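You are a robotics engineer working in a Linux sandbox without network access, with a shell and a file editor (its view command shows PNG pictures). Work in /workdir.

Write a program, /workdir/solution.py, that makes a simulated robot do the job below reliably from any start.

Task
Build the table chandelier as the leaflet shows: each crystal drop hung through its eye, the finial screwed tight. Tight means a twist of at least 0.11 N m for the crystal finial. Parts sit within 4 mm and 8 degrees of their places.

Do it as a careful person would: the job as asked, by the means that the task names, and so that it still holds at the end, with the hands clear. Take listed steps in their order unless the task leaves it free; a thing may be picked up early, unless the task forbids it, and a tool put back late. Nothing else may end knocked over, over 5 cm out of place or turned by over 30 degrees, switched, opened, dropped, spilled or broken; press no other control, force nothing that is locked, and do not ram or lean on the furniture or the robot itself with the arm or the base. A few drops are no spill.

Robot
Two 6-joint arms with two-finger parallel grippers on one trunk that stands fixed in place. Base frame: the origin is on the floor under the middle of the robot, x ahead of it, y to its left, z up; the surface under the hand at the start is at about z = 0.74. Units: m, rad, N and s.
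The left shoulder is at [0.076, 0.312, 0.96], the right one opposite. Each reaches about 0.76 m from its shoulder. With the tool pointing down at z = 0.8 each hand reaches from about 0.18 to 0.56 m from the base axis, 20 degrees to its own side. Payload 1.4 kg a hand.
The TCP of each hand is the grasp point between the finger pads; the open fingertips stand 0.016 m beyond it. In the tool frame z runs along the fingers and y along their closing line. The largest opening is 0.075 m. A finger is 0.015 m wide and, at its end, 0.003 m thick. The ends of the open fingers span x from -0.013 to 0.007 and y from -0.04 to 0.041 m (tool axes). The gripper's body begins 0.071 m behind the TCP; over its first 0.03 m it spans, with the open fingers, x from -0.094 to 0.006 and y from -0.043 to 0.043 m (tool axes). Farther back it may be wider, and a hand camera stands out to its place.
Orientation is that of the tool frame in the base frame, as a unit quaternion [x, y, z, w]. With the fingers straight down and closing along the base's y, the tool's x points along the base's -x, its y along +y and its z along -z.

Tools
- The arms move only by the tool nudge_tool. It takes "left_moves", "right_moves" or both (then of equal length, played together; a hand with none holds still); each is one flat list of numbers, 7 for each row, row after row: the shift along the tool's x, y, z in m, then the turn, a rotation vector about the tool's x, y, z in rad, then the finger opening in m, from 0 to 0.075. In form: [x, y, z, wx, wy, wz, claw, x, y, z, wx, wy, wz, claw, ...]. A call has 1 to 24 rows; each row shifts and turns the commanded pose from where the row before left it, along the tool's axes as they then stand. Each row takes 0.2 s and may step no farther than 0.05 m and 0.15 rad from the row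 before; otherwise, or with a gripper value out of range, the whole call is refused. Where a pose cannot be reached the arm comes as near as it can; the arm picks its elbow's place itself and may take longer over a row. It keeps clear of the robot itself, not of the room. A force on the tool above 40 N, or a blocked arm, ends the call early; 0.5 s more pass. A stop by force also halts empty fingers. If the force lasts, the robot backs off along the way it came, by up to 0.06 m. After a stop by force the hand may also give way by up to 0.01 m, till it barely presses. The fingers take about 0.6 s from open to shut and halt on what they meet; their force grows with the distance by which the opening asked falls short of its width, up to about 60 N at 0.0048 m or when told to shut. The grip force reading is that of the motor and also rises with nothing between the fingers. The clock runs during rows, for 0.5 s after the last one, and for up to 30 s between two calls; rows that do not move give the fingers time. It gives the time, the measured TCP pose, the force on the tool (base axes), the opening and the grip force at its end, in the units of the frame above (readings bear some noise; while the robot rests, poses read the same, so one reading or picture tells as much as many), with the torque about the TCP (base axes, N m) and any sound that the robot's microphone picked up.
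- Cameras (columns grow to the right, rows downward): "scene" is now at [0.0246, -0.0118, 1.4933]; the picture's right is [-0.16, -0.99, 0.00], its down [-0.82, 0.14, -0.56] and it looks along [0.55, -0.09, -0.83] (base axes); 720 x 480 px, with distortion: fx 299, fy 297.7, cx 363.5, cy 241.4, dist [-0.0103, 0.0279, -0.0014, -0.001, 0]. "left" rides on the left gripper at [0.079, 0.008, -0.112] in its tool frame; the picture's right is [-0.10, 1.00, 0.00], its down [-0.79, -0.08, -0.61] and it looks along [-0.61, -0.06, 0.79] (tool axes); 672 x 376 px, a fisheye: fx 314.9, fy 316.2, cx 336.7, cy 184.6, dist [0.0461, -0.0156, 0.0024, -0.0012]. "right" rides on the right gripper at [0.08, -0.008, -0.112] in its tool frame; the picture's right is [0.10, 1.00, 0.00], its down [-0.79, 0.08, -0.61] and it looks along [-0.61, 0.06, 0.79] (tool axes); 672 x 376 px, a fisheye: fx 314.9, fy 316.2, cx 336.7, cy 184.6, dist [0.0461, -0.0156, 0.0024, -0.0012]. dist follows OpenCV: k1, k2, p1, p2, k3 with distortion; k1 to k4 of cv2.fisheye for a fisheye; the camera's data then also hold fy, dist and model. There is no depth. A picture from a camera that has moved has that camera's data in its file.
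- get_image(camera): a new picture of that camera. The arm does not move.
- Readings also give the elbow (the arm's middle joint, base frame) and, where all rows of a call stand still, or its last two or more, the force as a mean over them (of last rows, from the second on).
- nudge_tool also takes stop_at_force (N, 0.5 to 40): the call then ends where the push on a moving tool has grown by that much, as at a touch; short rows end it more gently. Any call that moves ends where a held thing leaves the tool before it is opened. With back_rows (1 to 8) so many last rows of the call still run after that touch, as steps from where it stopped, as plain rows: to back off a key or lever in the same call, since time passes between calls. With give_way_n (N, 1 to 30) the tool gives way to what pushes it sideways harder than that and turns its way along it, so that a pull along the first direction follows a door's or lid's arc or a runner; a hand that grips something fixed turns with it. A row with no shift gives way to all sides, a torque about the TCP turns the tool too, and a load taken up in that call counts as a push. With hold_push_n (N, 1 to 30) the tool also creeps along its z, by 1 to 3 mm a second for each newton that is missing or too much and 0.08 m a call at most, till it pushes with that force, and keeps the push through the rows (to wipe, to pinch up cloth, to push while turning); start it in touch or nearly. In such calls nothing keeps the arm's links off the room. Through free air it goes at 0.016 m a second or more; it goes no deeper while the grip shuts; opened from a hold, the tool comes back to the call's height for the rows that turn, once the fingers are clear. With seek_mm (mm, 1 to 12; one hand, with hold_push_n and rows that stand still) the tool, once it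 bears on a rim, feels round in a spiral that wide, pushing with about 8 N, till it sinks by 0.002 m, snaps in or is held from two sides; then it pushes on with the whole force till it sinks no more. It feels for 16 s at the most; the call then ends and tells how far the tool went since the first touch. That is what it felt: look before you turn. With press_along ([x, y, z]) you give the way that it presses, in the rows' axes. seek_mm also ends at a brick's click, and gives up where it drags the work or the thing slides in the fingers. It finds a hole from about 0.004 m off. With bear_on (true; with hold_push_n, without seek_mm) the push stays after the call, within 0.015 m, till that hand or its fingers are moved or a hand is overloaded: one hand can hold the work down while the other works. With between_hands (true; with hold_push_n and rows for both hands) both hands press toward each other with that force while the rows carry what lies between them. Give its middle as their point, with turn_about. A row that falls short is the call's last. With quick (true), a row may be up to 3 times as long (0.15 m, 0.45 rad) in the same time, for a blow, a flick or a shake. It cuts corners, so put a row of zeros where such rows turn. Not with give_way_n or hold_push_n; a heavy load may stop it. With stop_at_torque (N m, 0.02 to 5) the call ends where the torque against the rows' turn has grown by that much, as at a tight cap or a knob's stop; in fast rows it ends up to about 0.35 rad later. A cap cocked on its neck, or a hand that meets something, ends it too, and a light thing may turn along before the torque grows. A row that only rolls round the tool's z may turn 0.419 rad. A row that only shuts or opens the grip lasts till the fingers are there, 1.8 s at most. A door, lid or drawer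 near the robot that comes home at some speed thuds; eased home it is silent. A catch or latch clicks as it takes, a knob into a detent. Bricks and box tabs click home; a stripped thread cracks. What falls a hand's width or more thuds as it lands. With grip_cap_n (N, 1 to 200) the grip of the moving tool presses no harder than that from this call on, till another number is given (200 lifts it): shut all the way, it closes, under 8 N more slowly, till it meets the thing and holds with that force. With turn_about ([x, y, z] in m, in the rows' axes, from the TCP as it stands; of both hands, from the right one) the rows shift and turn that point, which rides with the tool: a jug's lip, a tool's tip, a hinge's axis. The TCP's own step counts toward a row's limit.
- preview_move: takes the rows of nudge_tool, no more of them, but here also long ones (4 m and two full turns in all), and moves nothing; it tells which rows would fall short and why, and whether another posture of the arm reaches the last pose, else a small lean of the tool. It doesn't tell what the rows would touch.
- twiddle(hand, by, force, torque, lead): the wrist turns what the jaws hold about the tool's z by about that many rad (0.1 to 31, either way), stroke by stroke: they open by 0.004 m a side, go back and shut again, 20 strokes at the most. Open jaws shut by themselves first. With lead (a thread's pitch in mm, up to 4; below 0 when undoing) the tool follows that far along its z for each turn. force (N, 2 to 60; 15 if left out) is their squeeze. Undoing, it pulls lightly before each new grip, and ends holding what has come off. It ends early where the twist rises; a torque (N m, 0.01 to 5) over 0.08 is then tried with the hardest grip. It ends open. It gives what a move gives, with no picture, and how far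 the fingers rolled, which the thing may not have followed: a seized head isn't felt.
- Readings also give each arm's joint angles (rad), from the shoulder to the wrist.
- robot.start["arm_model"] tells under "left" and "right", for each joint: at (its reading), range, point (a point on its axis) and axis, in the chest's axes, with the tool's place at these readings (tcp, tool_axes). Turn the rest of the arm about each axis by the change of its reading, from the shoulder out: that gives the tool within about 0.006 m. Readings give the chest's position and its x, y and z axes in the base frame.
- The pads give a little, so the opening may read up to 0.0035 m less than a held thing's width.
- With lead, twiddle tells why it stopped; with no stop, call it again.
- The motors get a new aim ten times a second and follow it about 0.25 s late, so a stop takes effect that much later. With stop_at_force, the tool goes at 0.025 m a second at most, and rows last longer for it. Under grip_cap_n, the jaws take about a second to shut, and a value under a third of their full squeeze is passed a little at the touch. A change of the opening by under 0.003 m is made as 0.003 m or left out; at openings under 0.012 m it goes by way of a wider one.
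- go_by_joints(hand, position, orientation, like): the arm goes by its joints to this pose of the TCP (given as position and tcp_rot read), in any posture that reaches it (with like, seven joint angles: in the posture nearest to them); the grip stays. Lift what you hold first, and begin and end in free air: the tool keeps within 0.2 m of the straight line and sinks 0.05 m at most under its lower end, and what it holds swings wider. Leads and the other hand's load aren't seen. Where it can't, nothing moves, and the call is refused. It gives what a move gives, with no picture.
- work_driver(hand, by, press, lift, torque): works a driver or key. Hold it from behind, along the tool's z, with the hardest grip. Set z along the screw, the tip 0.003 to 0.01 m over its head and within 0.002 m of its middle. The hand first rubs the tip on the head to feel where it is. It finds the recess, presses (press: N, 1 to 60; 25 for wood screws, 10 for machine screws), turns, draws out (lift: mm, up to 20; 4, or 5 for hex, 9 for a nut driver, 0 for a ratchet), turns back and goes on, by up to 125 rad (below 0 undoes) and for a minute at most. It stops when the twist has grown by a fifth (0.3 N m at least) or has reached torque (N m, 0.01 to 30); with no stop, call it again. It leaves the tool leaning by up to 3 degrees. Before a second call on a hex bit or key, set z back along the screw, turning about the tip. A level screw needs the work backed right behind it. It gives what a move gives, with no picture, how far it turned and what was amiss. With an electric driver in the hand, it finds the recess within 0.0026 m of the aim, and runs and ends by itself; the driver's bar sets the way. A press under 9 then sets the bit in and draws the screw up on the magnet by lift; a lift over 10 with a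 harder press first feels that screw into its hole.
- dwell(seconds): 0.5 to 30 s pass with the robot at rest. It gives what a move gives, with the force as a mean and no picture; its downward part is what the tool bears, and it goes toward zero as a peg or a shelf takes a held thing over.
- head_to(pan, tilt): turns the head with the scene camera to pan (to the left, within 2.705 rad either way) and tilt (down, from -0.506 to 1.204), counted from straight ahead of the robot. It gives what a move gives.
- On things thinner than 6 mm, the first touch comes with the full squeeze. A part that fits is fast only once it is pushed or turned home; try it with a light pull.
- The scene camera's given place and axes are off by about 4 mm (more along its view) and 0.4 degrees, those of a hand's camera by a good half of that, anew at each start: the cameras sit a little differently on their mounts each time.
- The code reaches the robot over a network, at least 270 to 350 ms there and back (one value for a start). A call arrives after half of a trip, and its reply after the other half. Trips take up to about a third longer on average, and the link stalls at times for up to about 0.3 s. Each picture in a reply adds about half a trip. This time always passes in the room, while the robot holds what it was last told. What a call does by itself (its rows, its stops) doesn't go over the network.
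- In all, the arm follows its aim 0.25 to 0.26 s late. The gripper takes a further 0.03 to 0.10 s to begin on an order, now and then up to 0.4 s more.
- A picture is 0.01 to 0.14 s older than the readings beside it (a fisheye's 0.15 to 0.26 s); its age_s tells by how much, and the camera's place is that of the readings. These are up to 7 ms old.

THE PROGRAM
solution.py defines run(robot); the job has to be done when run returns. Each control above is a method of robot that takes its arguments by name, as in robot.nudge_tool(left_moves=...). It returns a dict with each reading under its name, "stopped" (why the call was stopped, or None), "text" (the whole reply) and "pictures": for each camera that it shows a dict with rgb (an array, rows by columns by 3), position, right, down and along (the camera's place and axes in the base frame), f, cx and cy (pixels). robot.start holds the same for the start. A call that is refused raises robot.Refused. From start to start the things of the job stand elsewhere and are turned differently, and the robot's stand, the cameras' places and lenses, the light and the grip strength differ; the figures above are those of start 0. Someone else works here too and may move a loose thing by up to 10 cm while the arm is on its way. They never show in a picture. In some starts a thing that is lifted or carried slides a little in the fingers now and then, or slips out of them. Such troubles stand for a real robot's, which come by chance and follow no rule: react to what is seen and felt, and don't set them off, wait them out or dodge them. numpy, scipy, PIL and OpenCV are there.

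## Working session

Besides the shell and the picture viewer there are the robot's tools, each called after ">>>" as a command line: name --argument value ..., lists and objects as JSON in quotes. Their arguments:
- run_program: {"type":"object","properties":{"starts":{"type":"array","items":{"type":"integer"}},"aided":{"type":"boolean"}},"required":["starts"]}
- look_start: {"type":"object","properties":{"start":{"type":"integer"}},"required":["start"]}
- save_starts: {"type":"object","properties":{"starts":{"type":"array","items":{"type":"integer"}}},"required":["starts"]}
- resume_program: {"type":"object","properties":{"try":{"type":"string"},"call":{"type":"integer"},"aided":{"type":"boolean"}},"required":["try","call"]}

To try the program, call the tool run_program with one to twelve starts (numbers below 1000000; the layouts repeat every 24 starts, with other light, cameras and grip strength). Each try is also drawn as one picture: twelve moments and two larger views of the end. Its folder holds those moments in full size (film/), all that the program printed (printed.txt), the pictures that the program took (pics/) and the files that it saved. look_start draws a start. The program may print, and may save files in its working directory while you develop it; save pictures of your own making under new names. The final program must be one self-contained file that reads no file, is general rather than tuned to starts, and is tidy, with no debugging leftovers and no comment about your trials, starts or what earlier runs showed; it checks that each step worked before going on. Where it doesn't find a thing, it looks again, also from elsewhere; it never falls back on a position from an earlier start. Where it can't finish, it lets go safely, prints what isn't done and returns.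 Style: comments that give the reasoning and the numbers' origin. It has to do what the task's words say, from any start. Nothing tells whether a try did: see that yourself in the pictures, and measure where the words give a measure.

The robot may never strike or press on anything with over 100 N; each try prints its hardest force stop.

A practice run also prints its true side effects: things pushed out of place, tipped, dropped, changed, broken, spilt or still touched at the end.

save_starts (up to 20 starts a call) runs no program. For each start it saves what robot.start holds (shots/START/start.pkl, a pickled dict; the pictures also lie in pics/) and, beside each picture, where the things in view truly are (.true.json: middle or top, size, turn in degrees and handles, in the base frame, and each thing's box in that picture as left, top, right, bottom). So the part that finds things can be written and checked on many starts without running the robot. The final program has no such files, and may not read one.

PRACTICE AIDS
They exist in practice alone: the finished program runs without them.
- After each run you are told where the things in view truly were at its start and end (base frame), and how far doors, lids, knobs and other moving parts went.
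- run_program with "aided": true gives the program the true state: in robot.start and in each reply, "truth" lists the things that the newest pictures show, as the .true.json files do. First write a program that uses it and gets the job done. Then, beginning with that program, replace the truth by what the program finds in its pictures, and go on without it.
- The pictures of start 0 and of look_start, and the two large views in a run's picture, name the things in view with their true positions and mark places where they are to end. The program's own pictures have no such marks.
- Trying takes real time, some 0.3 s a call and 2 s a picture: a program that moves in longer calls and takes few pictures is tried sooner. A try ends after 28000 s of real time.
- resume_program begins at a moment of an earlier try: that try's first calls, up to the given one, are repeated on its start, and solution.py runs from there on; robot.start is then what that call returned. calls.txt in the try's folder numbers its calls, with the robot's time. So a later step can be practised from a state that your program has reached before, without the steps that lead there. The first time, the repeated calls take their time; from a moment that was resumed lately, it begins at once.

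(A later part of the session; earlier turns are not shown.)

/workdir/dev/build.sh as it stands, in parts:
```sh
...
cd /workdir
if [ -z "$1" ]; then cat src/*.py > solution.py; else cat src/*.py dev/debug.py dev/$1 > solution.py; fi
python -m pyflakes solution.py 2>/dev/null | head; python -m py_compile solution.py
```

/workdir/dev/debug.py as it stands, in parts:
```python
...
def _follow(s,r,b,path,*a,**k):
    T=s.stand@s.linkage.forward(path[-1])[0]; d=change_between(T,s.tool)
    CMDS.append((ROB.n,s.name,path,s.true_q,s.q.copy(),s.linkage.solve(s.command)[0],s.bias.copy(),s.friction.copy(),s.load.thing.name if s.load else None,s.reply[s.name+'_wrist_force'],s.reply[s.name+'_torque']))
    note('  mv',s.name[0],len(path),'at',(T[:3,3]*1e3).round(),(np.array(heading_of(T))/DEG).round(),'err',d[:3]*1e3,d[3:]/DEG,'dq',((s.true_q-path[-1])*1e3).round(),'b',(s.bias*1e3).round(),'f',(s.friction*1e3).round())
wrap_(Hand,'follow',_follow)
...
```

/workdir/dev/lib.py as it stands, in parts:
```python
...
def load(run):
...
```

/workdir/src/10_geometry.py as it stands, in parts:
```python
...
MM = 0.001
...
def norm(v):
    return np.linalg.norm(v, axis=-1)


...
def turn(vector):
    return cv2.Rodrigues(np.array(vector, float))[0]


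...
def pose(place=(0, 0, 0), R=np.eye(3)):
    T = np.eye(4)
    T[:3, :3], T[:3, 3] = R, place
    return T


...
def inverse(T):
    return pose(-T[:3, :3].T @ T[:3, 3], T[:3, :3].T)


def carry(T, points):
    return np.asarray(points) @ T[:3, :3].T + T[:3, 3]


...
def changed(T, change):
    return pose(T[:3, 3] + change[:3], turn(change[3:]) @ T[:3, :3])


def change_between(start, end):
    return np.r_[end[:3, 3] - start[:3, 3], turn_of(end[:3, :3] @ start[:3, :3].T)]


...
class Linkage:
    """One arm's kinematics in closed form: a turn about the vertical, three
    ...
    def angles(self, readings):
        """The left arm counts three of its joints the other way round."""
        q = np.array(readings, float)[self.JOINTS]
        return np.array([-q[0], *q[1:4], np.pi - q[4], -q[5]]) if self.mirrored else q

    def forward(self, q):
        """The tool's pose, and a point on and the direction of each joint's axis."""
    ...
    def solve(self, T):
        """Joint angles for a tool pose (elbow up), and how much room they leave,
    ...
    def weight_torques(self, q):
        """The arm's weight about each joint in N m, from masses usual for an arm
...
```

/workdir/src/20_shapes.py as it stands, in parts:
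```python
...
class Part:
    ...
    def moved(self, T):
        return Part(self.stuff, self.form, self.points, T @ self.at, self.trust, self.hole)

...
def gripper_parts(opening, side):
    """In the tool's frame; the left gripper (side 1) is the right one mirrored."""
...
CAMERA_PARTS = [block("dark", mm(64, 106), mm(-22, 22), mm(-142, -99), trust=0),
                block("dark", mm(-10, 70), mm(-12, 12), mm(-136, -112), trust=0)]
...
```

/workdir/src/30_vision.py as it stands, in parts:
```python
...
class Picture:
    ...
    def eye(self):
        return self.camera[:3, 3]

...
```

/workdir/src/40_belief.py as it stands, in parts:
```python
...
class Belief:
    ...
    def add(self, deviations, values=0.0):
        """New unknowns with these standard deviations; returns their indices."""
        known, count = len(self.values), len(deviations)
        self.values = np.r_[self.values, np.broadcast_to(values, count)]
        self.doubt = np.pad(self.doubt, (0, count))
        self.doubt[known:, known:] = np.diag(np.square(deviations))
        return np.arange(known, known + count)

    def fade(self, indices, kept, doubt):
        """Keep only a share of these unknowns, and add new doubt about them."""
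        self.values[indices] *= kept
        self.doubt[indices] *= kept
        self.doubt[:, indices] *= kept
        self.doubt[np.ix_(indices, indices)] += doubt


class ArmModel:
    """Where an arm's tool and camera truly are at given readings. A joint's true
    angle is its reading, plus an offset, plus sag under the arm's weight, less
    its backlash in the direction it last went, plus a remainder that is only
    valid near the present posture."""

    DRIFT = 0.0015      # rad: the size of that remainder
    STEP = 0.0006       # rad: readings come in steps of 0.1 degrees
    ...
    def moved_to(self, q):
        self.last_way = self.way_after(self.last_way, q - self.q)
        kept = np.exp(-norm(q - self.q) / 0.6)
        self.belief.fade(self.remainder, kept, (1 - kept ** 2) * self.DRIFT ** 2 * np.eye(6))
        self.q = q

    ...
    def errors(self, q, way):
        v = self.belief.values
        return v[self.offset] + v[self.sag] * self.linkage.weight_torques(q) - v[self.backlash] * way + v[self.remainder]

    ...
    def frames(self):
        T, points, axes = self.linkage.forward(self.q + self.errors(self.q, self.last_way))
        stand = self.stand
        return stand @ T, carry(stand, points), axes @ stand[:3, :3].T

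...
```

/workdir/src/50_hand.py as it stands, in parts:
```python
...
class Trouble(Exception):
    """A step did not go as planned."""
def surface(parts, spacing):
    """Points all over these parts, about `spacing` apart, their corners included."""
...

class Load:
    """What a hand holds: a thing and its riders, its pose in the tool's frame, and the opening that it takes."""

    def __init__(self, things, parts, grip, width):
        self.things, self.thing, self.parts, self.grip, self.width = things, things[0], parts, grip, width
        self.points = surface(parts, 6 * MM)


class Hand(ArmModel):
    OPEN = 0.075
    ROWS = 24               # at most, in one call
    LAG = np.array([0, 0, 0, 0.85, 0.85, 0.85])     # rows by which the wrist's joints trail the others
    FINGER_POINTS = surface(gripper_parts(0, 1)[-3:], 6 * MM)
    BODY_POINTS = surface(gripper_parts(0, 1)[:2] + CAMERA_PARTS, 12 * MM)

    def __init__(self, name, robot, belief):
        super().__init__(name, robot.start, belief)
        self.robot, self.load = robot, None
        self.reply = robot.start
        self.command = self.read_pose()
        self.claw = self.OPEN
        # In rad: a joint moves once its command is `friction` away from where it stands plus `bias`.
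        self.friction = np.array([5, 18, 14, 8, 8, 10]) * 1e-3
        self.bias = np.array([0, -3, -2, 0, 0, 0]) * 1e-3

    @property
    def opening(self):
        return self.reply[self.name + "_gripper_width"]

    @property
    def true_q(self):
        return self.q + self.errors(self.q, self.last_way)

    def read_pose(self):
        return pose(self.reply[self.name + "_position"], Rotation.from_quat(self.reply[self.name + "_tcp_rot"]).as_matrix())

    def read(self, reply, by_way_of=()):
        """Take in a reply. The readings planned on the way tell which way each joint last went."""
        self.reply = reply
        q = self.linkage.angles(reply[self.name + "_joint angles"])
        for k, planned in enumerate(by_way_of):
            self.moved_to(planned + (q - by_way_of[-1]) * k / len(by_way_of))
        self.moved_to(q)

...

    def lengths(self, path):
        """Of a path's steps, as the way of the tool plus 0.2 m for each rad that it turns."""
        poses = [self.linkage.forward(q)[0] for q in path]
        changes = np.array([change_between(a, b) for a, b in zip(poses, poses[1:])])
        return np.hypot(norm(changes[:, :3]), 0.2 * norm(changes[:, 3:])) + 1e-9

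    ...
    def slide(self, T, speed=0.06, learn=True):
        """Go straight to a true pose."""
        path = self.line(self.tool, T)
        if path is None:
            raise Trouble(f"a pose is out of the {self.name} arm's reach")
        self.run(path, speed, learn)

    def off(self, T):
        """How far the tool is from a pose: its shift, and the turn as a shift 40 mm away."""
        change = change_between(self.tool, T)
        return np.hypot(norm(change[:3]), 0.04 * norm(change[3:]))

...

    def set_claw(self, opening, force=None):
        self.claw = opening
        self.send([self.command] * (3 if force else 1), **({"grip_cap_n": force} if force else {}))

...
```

View /workdir/view/a.png

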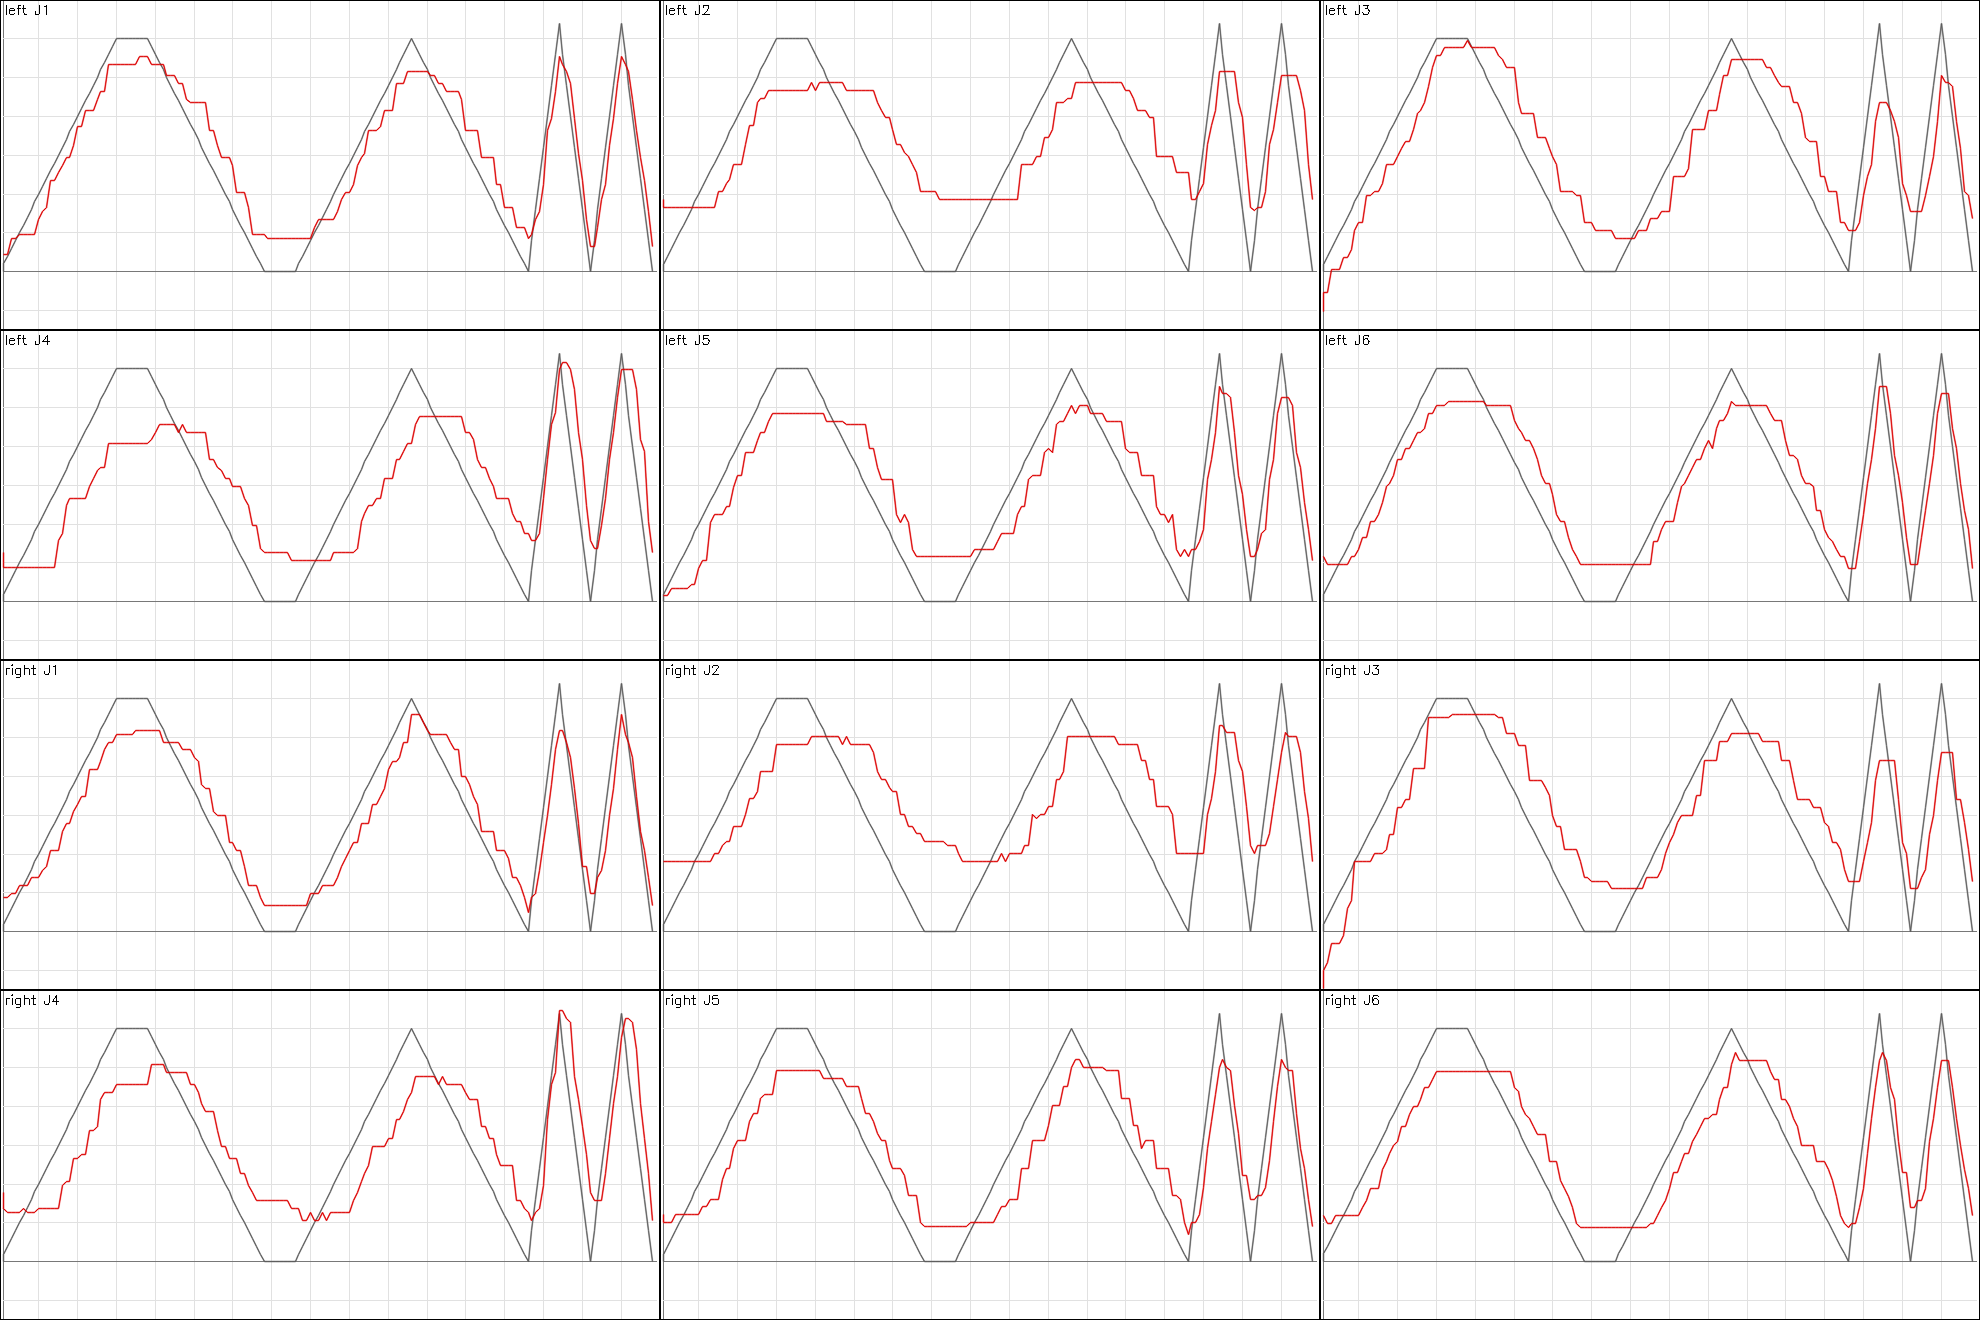

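```bash
cd /workdir; cat > dev/j7.py <<'E'
exec(open('/workdir/dev/lib.py').read())
def data(run,hi,ds,dr,order=0):
    D,am,ch=pickle.load(open(f'runs/{run}/ident.pkl','rb')); h=('left','right')[hi]
    rep=pickle.load(open(f'runs/{run}/dbg.pkl','rb'))['replies']
    L=Linkage(am[h],np.array(ch)); prev=None; R=[]
    k0=[k for n,name,k,r in rep if name=='go_by_joints' and k['hand']==h][0]
    T=pose(k0['position'],Rotation.from_quat(k0['orientation']).as_matrix())
    for n,name,k,r in rep[2:]:
        q=L.angles(r[h+'_joint angles'])
        if name=='nudge_tool':
            rows=np.reshape(k[h+'_moves'],(-1,7))
            for row in rows: T=T@pose(np.round(row[:3],ds),turn(np.round(row[3:6],dr)))
            if prev is not None and len(rows)<15: R.append(np.r_[r['t'],len(rows),q-prev,L.solve(T)[0]-q,L.weight_torques(q)])
        prev=q
    return np.array(R)
if __name__=='__main__':
 for run in ('012_start8','011_start8','011_start3'):
  for ds,dr in ((9,9),(4,9),(4,4),(4,3),(3,3)):
    o=[]
    for hi in (0,1):
        R=data(run,hi,ds,dr)
        for j in range(6):
            dq,e=R[:,2+j],R[:,8+j]; m=np.abs(dq)>0.0025
            A=np.c_[np.ones(m.sum()),np.sign(dq[m]),dq[m]/R[m,1]]; c=np.linalg.lstsq(A,e[m],rcond=None)[0]; o.append(np.std(e[m]-A@c)*1e3)
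    print(run,ds,dr,np.array(o))
E
python dev/j7.py
```

```text
012_start8 9 9 [2.36 2.57 3.95 4.68 1.6  1.9  3.24 2.45 4.06 4.76 2.66 2.22]
012_start8 4 9 [2.08 2.53 2.1  2.32 1.57 1.35 2.7  2.55 2.39 3.02 2.55 1.76]
012_start8 4 4 [2.08 2.49 2.15 2.21 1.58 1.35 2.71 2.55 2.41 3.06 2.56 1.76]
012_start8 4 3 [4.12 2.69 2.38 2.61 9.68 4.73 5.13 2.54 2.46 3.02 9.89 4.83]
012_start8 3 3 [ 9.32 40.64 33.97 11.36 10.26  8.21  9.11 43.78 28.34 12.24 10.49  8.73]
011_start8 9 9 [2.93 5.05 3.82 6.62 3.1  3.58 3.38 4.22 4.37 5.63 5.51 3.54]
011_start8 4 9 [2.79 4.64 3.18 5.14 3.02 3.48 3.16 3.92 3.66 5.6  5.33 3.27]
011_start8 4 4 [2.75 4.63 3.26 5.13 3.04 3.51 3.17 3.9  3.67 5.6  5.3  3.25]
011_start8 4 3 [4.   5.86 4.85 6.4  5.02 6.   4.13 6.03 6.08 7.67 8.83 6.19]
011_start8 3 3 [29.53 30.44 59.58 30.02 20.23 22.61  9.81 13.33 34.55 32.66  7.76  8.08]
011_start3 9 9 [3.12 3.33 5.25 4.98 4.5  3.18 3.48 4.27 5.14 5.52 3.63 4.4 ]
011_start3 4 9 [2.98 3.18 5.02 4.68 4.48 3.07 3.25 4.22 5.39 5.47 3.62 4.14]
011_start3 4 4 [3.02 3.15 5.08 4.68 4.53 3.17 3.27 4.41 5.7  5.59 3.6  4.22]
011_start3 4 3 [ 4.12  4.53  6.58  6.1   6.39  4.43  3.9   8.08 11.31  8.96  4.65  6.62]
011_start3 3 3 [20.45 20.01 21.72 20.35 10.33 23.5  12.43 16.49 28.29 19.22 11.8  17.47]
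```

```bash
cd /workdir; cat > dev/j8.py <<'E'
__name__='x'
exec(open('/workdir/dev/j7.py').read())
np.set_printoptions(precision=1)
for j in range(6):
  for run in ('012_start8','011_start8','011_start3'):
    for hi in (0,1):
        R=data(run,hi,4,4)
        dq,e,g=R[:,2+j],R[:,8+j],R[:,14+j]; m=np.abs(dq)>0.003
        A=np.c_[np.ones(m.sum()),np.sign(dq[m]),dq[m]/R[m,1]*1e3]; 
        if run!='012_start8' and 0<j<5: A=np.c_[A,g[m]-g[m].mean()]
        c=np.linalg.lstsq(A,e[m],rcond=None)[0]
        print('J',j+1,run,hi,'bias,fric,speed,grav',c*1e3,'g %.2f'%g[m].mean(),'sd %.1f'%(np.std(e[m]-A@c)*1e3))
E
python dev/j8.py
```

```text
J 1 012_start8 0 bias,fric,speed,grav [-0.2  6.4 -0.4] g 0.00 sd 2.0
J 1 012_start8 1 bias,fric,speed,grav [ 0.5  6.1 -0.2] g 0.00 sd 2.4
J 1 011_start8 0 bias,fric,speed,grav [1.  4.1 0.1] g 0.00 sd 2.7
J 1 011_start8 1 bias,fric,speed,grav [-1.1  5.5  0.2] g 0.00 sd 3.1
J 1 011_start3 0 bias,fric,speed,grav [0.3 3.7 0.3] g 0.00 sd 2.9
J 1 011_start3 1 bias,fric,speed,grav [0.6 4.1 0.1] g 0.00 sd 3.2
J 2 012_start8 0 bias,fric,speed,grav [-3.8 15.8 -0.4] g 5.60 sd 2.5
J 2 012_start8 1 bias,fric,speed,grav [-3.3 17.5 -0.4] g 5.61 sd 2.6
J 2 011_start8 0 bias,fric,speed,grav [-1.7 14.8  0.1 -1.5] g 5.29 sd 4.4
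J 2 011_start8 1 bias,fric,speed,grav [-0.7 17.  -0.2 -0.9] g 5.07 sd 3.8
J 2 011_start3 0 bias,fric,speed,grav [-4.4 16.2 -0.   0. ] g 5.02 sd 3.2
J 2 011_start3 1 bias,fric,speed,grav [-5.4 13.9  0.2 -0.7] g 5.19 sd 4.3
J 3 012_start8 0 bias,fric,speed,grav [-2.5 11.2 -0.5] g 5.17 sd 2.1
J 3 012_start8 1 bias,fric,speed,grav [-3.4 11.7 -0.5] g 5.18 sd 2.5
J 3 011_start8 0 bias,fric,speed,grav [-2.  12.6  0.1 -1.6] g 5.14 sd 3.3
J 3 011_start8 1 bias,fric,speed,grav [-3.5 15.2 -0.  -0.7] g 5.09 sd 3.7
J 3 011_start3 0 bias,fric,speed,grav [ 0.5 13.1  0.1 -0.2] g 5.19 sd 4.9
J 3 011_start3 1 bias,fric,speed,grav [ 1.1 11.4  0.2 -2.8] g 5.07 sd 5.6
J 4 012_start8 0 bias,fric,speed,grav [-0.6 14.2 -0.4] g 0.60 sd 2.2
J 4 012_start8 1 bias,fric,speed,grav [ 0.8 14.  -0.7] g 0.59 sd 3.1
J 4 011_start8 0 bias,fric,speed,grav [ 0.6 11.9  0.3 -0.6] g 0.50 sd 5.1
J 4 011_start8 1 bias,fric,speed,grav [ 1.1  9.4  0.4 -1.3] g 0.50 sd 5.6
J 4 011_start3 0 bias,fric,speed,grav [-1.8 10.   0.1  0.1] g 0.55 sd 4.4
J 4 011_start3 1 bias,fric,speed,grav [-2.5 10.8  0.2 -1.6] g 0.53 sd 5.6
J 5 012_start8 0 bias,fric,speed,grav [-0.5 10.2 -0.4] g -0.01 sd 1.6
J 5 012_start8 1 bias,fric,speed,grav [ 1.1 10.5 -0.3] g -0.01 sd 1.6
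J 5 011_start8 0 bias,fric,speed,grav [ 1.4 11.   0.3 -6.8] g -0.02 sd 3.0
J 5 011_start8 1 bias,fric,speed,grav [-1.5 11.5  0.4 -5.4] g 0.04 sd 4.3
J 5 011_start3 0 bias,fric,speed,grav [ 0.7 11.6  0.3 -6.6] g -0.03 sd 4.6
J 5 011_start3 1 bias,fric,speed,grav [-0.8  9.9  0.2 -7.8] g 0.01 sd 3.4
J 6 012_start8 0 bias,fric,speed,grav [-0.   8.5 -0.4] g 0.00 sd 1.3
J 6 012_start8 1 bias,fric,speed,grav [-0.   9.3 -0.3] g 0.00 sd 1.8
J 6 011_start8 0 bias,fric,speed,grav [-0.1  9.1  0.3] g 0.00 sd 3.5
J 6 011_start8 1 bias,fric,speed,grav [ 0.4 11.   0.2] g -0.00 sd 3.1
J 6 011_start3 0 bias,fric,speed,grav [-1.6  8.6  0.4] g -0.00 sd 3.2
J 6 011_start3 1 bias,fric,speed,grav [1.2 9.3 0.3] g -0.00 sd 4.0
```

```bash
cd /workdir; python - <<'E'
import re
p='src/40_belief.py'; s=open(p).read()
s=s.replace('''        self.doubt[np.ix_(indices, indices)] += doubt

''','''        self.doubt[np.ix_(indices, indices)] += doubt

    def measure(self, slopes, surprise, deviation):
        """Take in that `slopes @ values` was found `surprise` larger than believed."""
        shared = self.doubt @ slopes
        gain = shared / (slopes @ shared + deviation ** 2)
        self.values += gain * surprise
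        self.doubt -= np.outer(gain, shared)

''',1)
open(p,'w').write(s)
p='src/50_hand.py'; s=open(p).read()
a=s.index('class Load:'); b=s.index('    def lengths(')
s=s[:a]+'''class Load:
    """What a hand holds: a thing and its riders, its pose in the tool's frame, and the opening that it takes."""

    def __init__(self, things, parts, grip, width):
        self.things, self.thing, self.parts, self.grip, self.width = things, things[0], parts, grip, width
        self.points = surface(parts, 6 * MM)


class Drive(Belief):
    """By how much each joint's command has to lead it, in rad: a bias, its friction
    in the way it goes, and the sag under a load. The first values were measured."""

    STIFFNESS = np.array([80, 80, 80, 10, 10, 10])      # N m a rad
    SAG = np.array([0, 0.6, 0.5, 1.0, 6.5, 0]) * 1e-3   # rad for each N m of the arm's own weight
    SCATTER = 0.003                                     # rad, from one move to the next

    def __init__(self, linkage):
        super().__init__()
        self.linkage = linkage
        self.bias = self.add(np.full(6, 0.002))
        self.friction = self.add(np.full(6, 0.0015), np.array([5, 15.5, 12, 12, 10.5, 9]) * 1e-3)
        self.weight = self.add([0.0])

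    def bear(self, newtons):
        self.fade(self.weight, 0.0, [[(0.15 * newtons) ** 2]])
        self.values[self.weight] = newtons

    def slopes(self, q, way):
        T, points, axes = self.linkage.forward(q)
        return np.c_[np.eye(6), np.diag(way), np.cross(axes, T[:3, 3] - points)[:, 2] / self.STIFFNESS]

    def lead(self, q, way):
        return self.slopes(q, way) @ self.values - self.SAG * self.linkage.weight_torques(q)

    def learn(self, q, way, short, moved):
        """A joint that stayed put tells something only if it was led enough to move."""
        self.fade(self.bias, 1.0, 0.0004 ** 2 * np.eye(6))
        before = self.values.copy()
        for k, slopes in enumerate(self.slopes(q, way)):
            if way[k] and (moved[k] or short[k] * way[k] > 0):
                self.measure(slopes, np.clip(short[k], -0.03, 0.03) - slopes @ (self.values - before), self.SCATTER)


class Hand(ArmModel):
    OPEN = 0.075
    ROWS = 24               # at most, in one call
    LAG = np.array([0, 0, 0, 0.85, 0.85, 0.85])     # rows by which the wrist's joints trail the others
    FINGER_POINTS = surface(gripper_parts(0, 1)[-3:], 6 * MM)
    BODY_POINTS = surface(gripper_parts(0, 1)[:2] + CAMERA_PARTS, 12 * MM)

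    def __init__(self, name, robot, belief):
        super().__init__(name, robot.start, belief)
        self.robot, self.load, self.drive = robot, None, Drive(self.linkage)
        self.reply = robot.start
        self.command = self.read_pose()
        self.claw = self.OPEN

    @property
    def opening(self):
        return self.reply[self.name + "_gripper_width"]

    @property
    def true_q(self):
        return self.q + self.errors(self.q, self.last_way)

    @property
    def held(self):
        """The pose of its load."""
        return self.tool @ self.load.grip

    def read_pose(self):
        return pose(self.reply[self.name + "_position"], Rotation.from_quat(self.reply[self.name + "_tcp_rot"]).as_matrix())

    def read(self, reply, by_way_of=()):
        """Take in a reply. The readings planned on the way tell which way each joint last went."""
        self.reply = reply
        q = self.linkage.angles(reply[self.name + "_joint angles"])
        for k, planned in enumerate(by_way_of):
            self.moved_to(planned + (q - by_way_of[-1]) * k / len(by_way_of))
        self.moved_to(q)

    def anchor(self):
        """Rows are steps from the commanded pose, which no reading tells. Where it
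        is in doubt, it is set anew to where the hand stands."""
        self.command = self.read_pose()
        self.read(self.robot.go_by_joints(hand=self.name, position=self.command[:3, 3].tolist(),
                                          orientation=Rotation.from_matrix(self.command[:3, :3]).as_quat().tolist(),
                                          like=self.reply[self.name + "_joint angles"]))

    def send(self, commands, by_way_of=(), **options):
        """Command these poses, one a row. The robot rounds rows to four decimals, so the same is done here."""
        rows = []
        for T in commands:
            before, change = self.command, change_between(self.command, T)
            count = int(max(norm(change[:3]) / 0.048, norm(change[3:]) / 0.145)) + 1
            for k in range(1, count + 1):
                step = change_between(np.eye(4), inverse(self.command) @ changed(before, change * k / count)).round(4)
                self.command = self.command @ changed(np.eye(4), step)
                rows.append([*step, self.claw])
        for first in range(0, len(rows), self.ROWS):
            moves = np.ravel(rows[first:first + self.ROWS]).tolist()
            reply = self.robot.nudge_tool(**{self.name + "_moves": moves}, **options)
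            if reply["stopped"]:
                self.read(reply)
                self.drive.bear(0)
                self.anchor()
                raise Trouble(f"the {self.name} arm was stopped: {reply['stopped']}")
        self.read(reply, by_way_of)

    def follow(self, path, learn=True):
        """Go through these true joint angles, one a row, the first being the present ones."""
        path, start = np.vstack([path, path[-1], path[-1]]), self.q
        lash, way, readings, commands = self.last_way, np.zeros(6), [], []
        idle = np.ptp(path, axis=0) < self.STEP
        for before, q, after in zip(np.vstack([path[0], path]), path, path[1:]):
            # The slack is taken up a row ahead, and a joint that stops stays led the way it went.
            step = np.where(idle, 0, after - q)
            way = np.where(np.abs(step) > 5e-5, np.sign(step), way)
            lash = np.where(way == 0, lash, way)
            readings.append(np.where(idle, self.q, q - self.errors(q, lash)))
            commands.append(readings[-1] + self.drive.lead(q, way) + self.LAG * (after - before) / 2)
        # The last row lets up, so that nothing creeps on while a picture is taken.
        commands += [commands[-1], readings[-1] + self.drive.lead(path[-1], 0 * way)]
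        self.send([self.linkage.forward(q)[0] for q in commands], readings)
        if learn:
            self.drive.learn(self.q, way, readings[-1] - self.q, np.abs(self.q - start) > 0.002)

'''+s[b:]
a=s.index('    def off('); b=s.index('    def set_claw(')
s=s[:a]+'''    def miss(self, T, point):
        """The shift that takes a point of the tool to where it would be at pose T, and
        the turn that is missing, as the shift which it causes 25 mm away."""
        tool = self.tool
        return np.r_[carry(T, point) - carry(tool, point), 0.025 * change_between(tool, T)[3:]]

    def off(self, T, point=(0, 0, 0)):
        return norm(self.miss(T, point))

    def settle(self, T, within=0.8 * MM, point=(0, 0, 0), upright=1.0, tries=6):
        """Correct what a move has missed. Each joint that moves adds its own scatter, so only
        those are moved that are worth it. `upright` is how much an error in height counts."""
        weights = np.array([1, 1, upright, 1, 1, 1])
        for _ in range(tries):
            miss = weights * self.miss(T, point)
            if norm(miss) <= within:
                return
            if norm(miss) > 6 * MM:
                self.slide(T)
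                continue
            tool, points, axes = self.frames()
            effects = weights * np.c_[np.cross(axes, carry(tool, point) - points), 0.025 * axes]
            options = []
            for chosen in np.array(list(product((0, 1), repeat=6))[1:]):
                some = chosen[:, None] * effects
                steps = np.linalg.solve(some @ some.T + 1e-4 * np.eye(6), some @ miss)
                options.append((norm(miss - steps @ some) ** 2 + (0.002 * np.linalg.norm(some)) ** 2, steps))
            self.follow([self.true_q, self.true_q + min(options, key=lambda option: option[0])[1]])

'''+s[b:]
open(p,'w').write(s)
p='dev/debug.py'; s=open(p).read()
s=s.replace("s.bias.copy(),s.friction.copy(),","s.drive.values.copy(),0,").replace("'b',(s.bias*1e3).round(),'f',(s.friction*1e3).round())","'b',(s.drive.values[:6]*1e3).round(),'f',(s.drive.values[6:12]*1e3).round(),'w %.2f'%s.drive.values[12])")
open(p,'w').write(s)
E
grep -n "mv\|claw\|!\|stem" runs/010_start8/out.txt | sed -n '16,60p' | cut -c1-220
```

```text
44:  19   53.2   mv r 8 at [ 449. -239.  823.] [8. 0.] err [3.  0.3 1.5] [ 0.1 -0.6  0.4] dq [ 0. -1. -7. -3.  0. -7.] b [-2.  2. -1. -2.  3.  1.] f [ 8. 15. 11.  8. 10.  2.]
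50:  21   58.0   ! nudge_tool None right joints allow a turn about the tool's z of: [2.094, -2.094]
51:  21   58.0   mv r 12 at [438. -16. 913.] [36. 45.] err [-0.1  0.1  1.4] [0.  0.2 0.2] dq [-1. -1. -6.  8. -4. -1.] b [-1.  3.  3. -6.  6.  3.] f [ 8. 15. 12. 10. 12.  3.]
53:  23   62.0   ! nudge_tool None right joints allow a turn about the tool's z of: [2.967, -1.222]
54:  23   62.0   mv r 6 at [460. -35. 913.] [81. 45.] err [ 1.  -1.5 -0. ] [ 0.  -0.1 -0.1] dq [-4. -0.  1. -1. -1. -3.] b [-0.  3.  2. -6.  6.  5.] f [ 8. 15. 13. 10. 11.  3.]
56:  25   65.6   ! nudge_tool None right joints allow a turn about the tool's z of: [2.269, -1.92]
57:  25   65.6   mv r 5 at [443. -24. 913.] [51. 45.] err [ 1.4 -1.2 -5.8] [-0.4  0.3 -0.8] dq [ -1.  13.   3. -10.  11.   8.] b [ 0. -6. -0.  0. -0.  0.] f [ 8. 19. 12.  8.  9.  2.]
59:  27   69.2   ! nudge_tool None right joints allow a turn about the tool's z of: [1.745, -2.443]
60:  27   69.2   mv r 5 at [435.  -7. 913.] [21. 45.] err [1.  0.8 2.7] [ 0.3 -0.3 -0.2] dq [ 0. -3. -3. -1.  3.  4.] b [-0. -4.  2.  1. -2. -2.] f [ 8. 20. 11.  8.  8.  2.]
62:  29   72.8   ! nudge_tool None right joints allow a turn about the tool's z of: [1.222, -2.967]
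63:  29   72.8   mv r 5 at [436.  13. 913.] [-9. 45.] err [-1.4 -0.6  0.2] [-0.   0.3  0. ] dq [ 0. -2.  0.  8. -3.  2.] b [-1. -3.  1. -4.  1. -3.] f [ 7. 20. 11.  6.  9.  2.]
65:  30   72.8 stem [-144.2  -98.5 -128.9 -159.5  171.4] [13.5 13.5 12.9 13.6 10.2] 69.5 [{'name': 'chandelier foot', 'centre': [0.468, 0.005, 0.835], 'size': [0.12, 0.12, 0.191], 'yaw': -15.0, 'tilt': 0, 'foot_top_z': [
70:  31   74.9   ! nudge_tool None right joints allow a turn about the tool's z of: [1.222, -2.967]
71:  31   74.9   claw r (0.0257,) -> 0.0254 0.0
72:  32   81.0   ! nudge_tool None right joints allow a turn about the tool's z of: [2.618, -1.396]
73:  32   81.0   mv r 14 at [459. -32. 926.] [70. 45.] err [-1.1  2.7 -1.5] [-0.6 -0.3  0.3] dq [10.  3. -1. -1. 12. -3.] b [-7. -5.  2. -3. -5. -1.] f [ 5. 19. 11.  6.  6.  3.]
75:  34   83.6   ! nudge_tool None right joints allow a turn about the tool's z of: [2.793, -1.396]
76:  34   83.6   mv r 3 at [460. -33. 926.] [72. 45.] err [ 1.6 -0.5 -0.7] [ 0.1 -0.  -0.4] dq [-2.  2.  1. -7.  2.  6.] b [-6. -6.  1.  1. -7. -5.] f [ 5. 19. 12.  8.  7.  5.]
77:  35   86.7   ! nudge_tool None right joints allow a turn about the tool's z of: [2.618, -1.396]
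78:  35   86.7   mv r 8 at [473.   1. 890.] [72. 45.] err [ 0.2 -2.8  2.3] [ 0.3 -0.   0.3] dq [ -8.  -7.   4.   5. -11.  -9.] b [-1. -2. -1. -2.  1.  1.] f [ 7. 21. 13.  9. 10.  7.]
80:  37   89.3   ! nudge_tool None right joints allow a turn about the tool's z of: [2.618, -1.396]
81:  37   89.3   mv r 3 at [473.   1. 890.] [72. 45.] err [ 0.1 -0.8 -0.9] [ 0.   0.2 -0.1] dq [-2.  2.  1.  0. -2.  2.] b [ 1. -3. -2. -2.  2.  0.] f [ 7. 20. 13.  9. 11.  7.]
82:  38   91.4   ! nudge_tool None right joints allow a turn about the tool's z of: [2.618, -1.396]
83:  38   91.4   mv r 3 at [473.   1. 890.] [72. 45.] err [1.8 1.9 2.9] [ 0.2 -0.4 -0. ] dq [ 2.  0. -9.  0.  2.  2.] b [-0. -4.  4. -2.  1. -2.] f [ 7. 21. 11.  9. 10.  8.]
84:  39   93.4   ! nudge_tool None right joints allow a turn about the tool's z of: [2.618, -1.396]
85:  39   93.4   mv r 3 at [473.   1. 890.] [72. 45.] err [ 0.2 -0.6 -1. ] [-0.1  0.1 -0.2] dq [-1.  2.  0.  0.  2.  1.] b [-0. -4.  4. -2. -2. -3.] f [ 7. 21. 10.  9. 12.  8.]
86:  40   95.5   ! nudge_tool None right joints allow a turn about the tool's z of: [2.618, -1.396]
87:  40   95.5   mv r 3 at [473.   1. 890.] [72. 45.] err [-0.6 -0.4 -1. ] [-0.1  0.2 -0.1] dq [0. 0. 2. 0. 1. 1.] b [-0. -5.  4. -2. -3. -5.] f [ 7. 21. 10.  9. 12.  9.]
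88:  41   97.5   ! nudge_tool None right joints allow a turn about the tool's z of: [2.618, -1.396]
89:  41   97.5   claw r (0, 40) -> 0.0097 33.9
90:  42  100.3   ! nudge_tool None right joints allow a turn about the tool's z of: [2.618, -1.571]
91:  42  100.3   mv r 3 at [472.   1. 900.] [70. 45.] err [ -1.3  -0.6 -10.8] [-0.6  0.6  0.5] dq [  1.  19.   7.  -7.  -2. -11.] b [ -1. -17.  -0.   3.  -2.   3.] f [ 7. 26.  9.  7. 12. 12.]
92:  43  102.3   ! nudge_tool None right joints allow a turn about the tool's z of: [2.618, -1.571]
93:  43  102.3   mv r 3 at [472.   1. 900.] [70. 45.] err [-1.2 -1.8 -9.1] [-0.8  0.6  0.1] dq [-0. 15.  5. -1.  3. -6.] b [ -2. -27.  -4.   3.  -4.   7.] f [ 7. 30. 10.  7. 12. 14.]
94:  44  104.9   ! nudge_tool None right joints allow a turn about the tool's z of: [2.618, -1.571]
95:  44  104.9   mv r 3 at [472.   1. 900.] [70. 45.] err [-3.8 -3.7 -9.4] [-1.   1.5 -0.2] dq [-1. 12.  5. 15.  3. -1.] b [ -2. -36.  -7.  -6.  -8.   8.] f [ 7. 30. 11.  3. 13. 14.]
96:  45  107.2   ! nudge_tool None right joints allow a turn about the tool's z of: [2.618, -1.571]
97:  45  107.2   mv r 3 at [472.   1. 900.] [70. 45.] err [-5.5 -3.9 -8.7] [-1.1  1.8 -0.3] dq [-0.  8.  7. 20.  3.  4.] b [ -1. -42. -11. -18. -11.   5.] f [ 7. 30. 13.  8. 14. 13.]
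98:  46  109.7   ! nudge_tool None right joints allow a turn about the tool's z of: [2.618, -1.571]
99:  46  109.7   mv r 3 at [472.   1. 900.] [70. 45.] err [-5.3 -3.8 -8. ] [-1.   1.7 -0.2] dq [-0.  7.  7. 20.  3.  2.] b [ -1. -47. -16. -30. -14.   3.] f [ 7. 30. 15. 13. 16. 14.]
100:  47  111.8   ! nudge_tool None right joints allow a turn about the tool's z of: [2.618, -1.571]
101:  47  111.8   mv r 3 at [472.   1. 900.] [70. 45.] err [-5.4 -3.9 -6.2] [-1.   1.5 -0.2] dq [-0.  3.  7. 22.  3.  1.] b [ -1. -49. -20. -42. -18.   2.] f [ 7. 30. 17. 18. 17. 14.]
102:  48  113.8   ! nudge_tool None right joints allow a turn about the tool's z of: [2.618, -1.571]
103:  48  113.8   mv r 3 at [472.   1. 900.] [70. 45.] err [-5.4 -3.3 -6. ] [-1.   1.4 -0.1] dq [ 1.  3.  7. 20.  3.  0.] b [ -1. -51. -25. -54. -21.   2.] f [ 7. 30. 19. 23. 19. 14.]
104:  49  115.9   ! nudge_tool None right joints allow a turn about the tool's z of: [2.618, -1.571]
```

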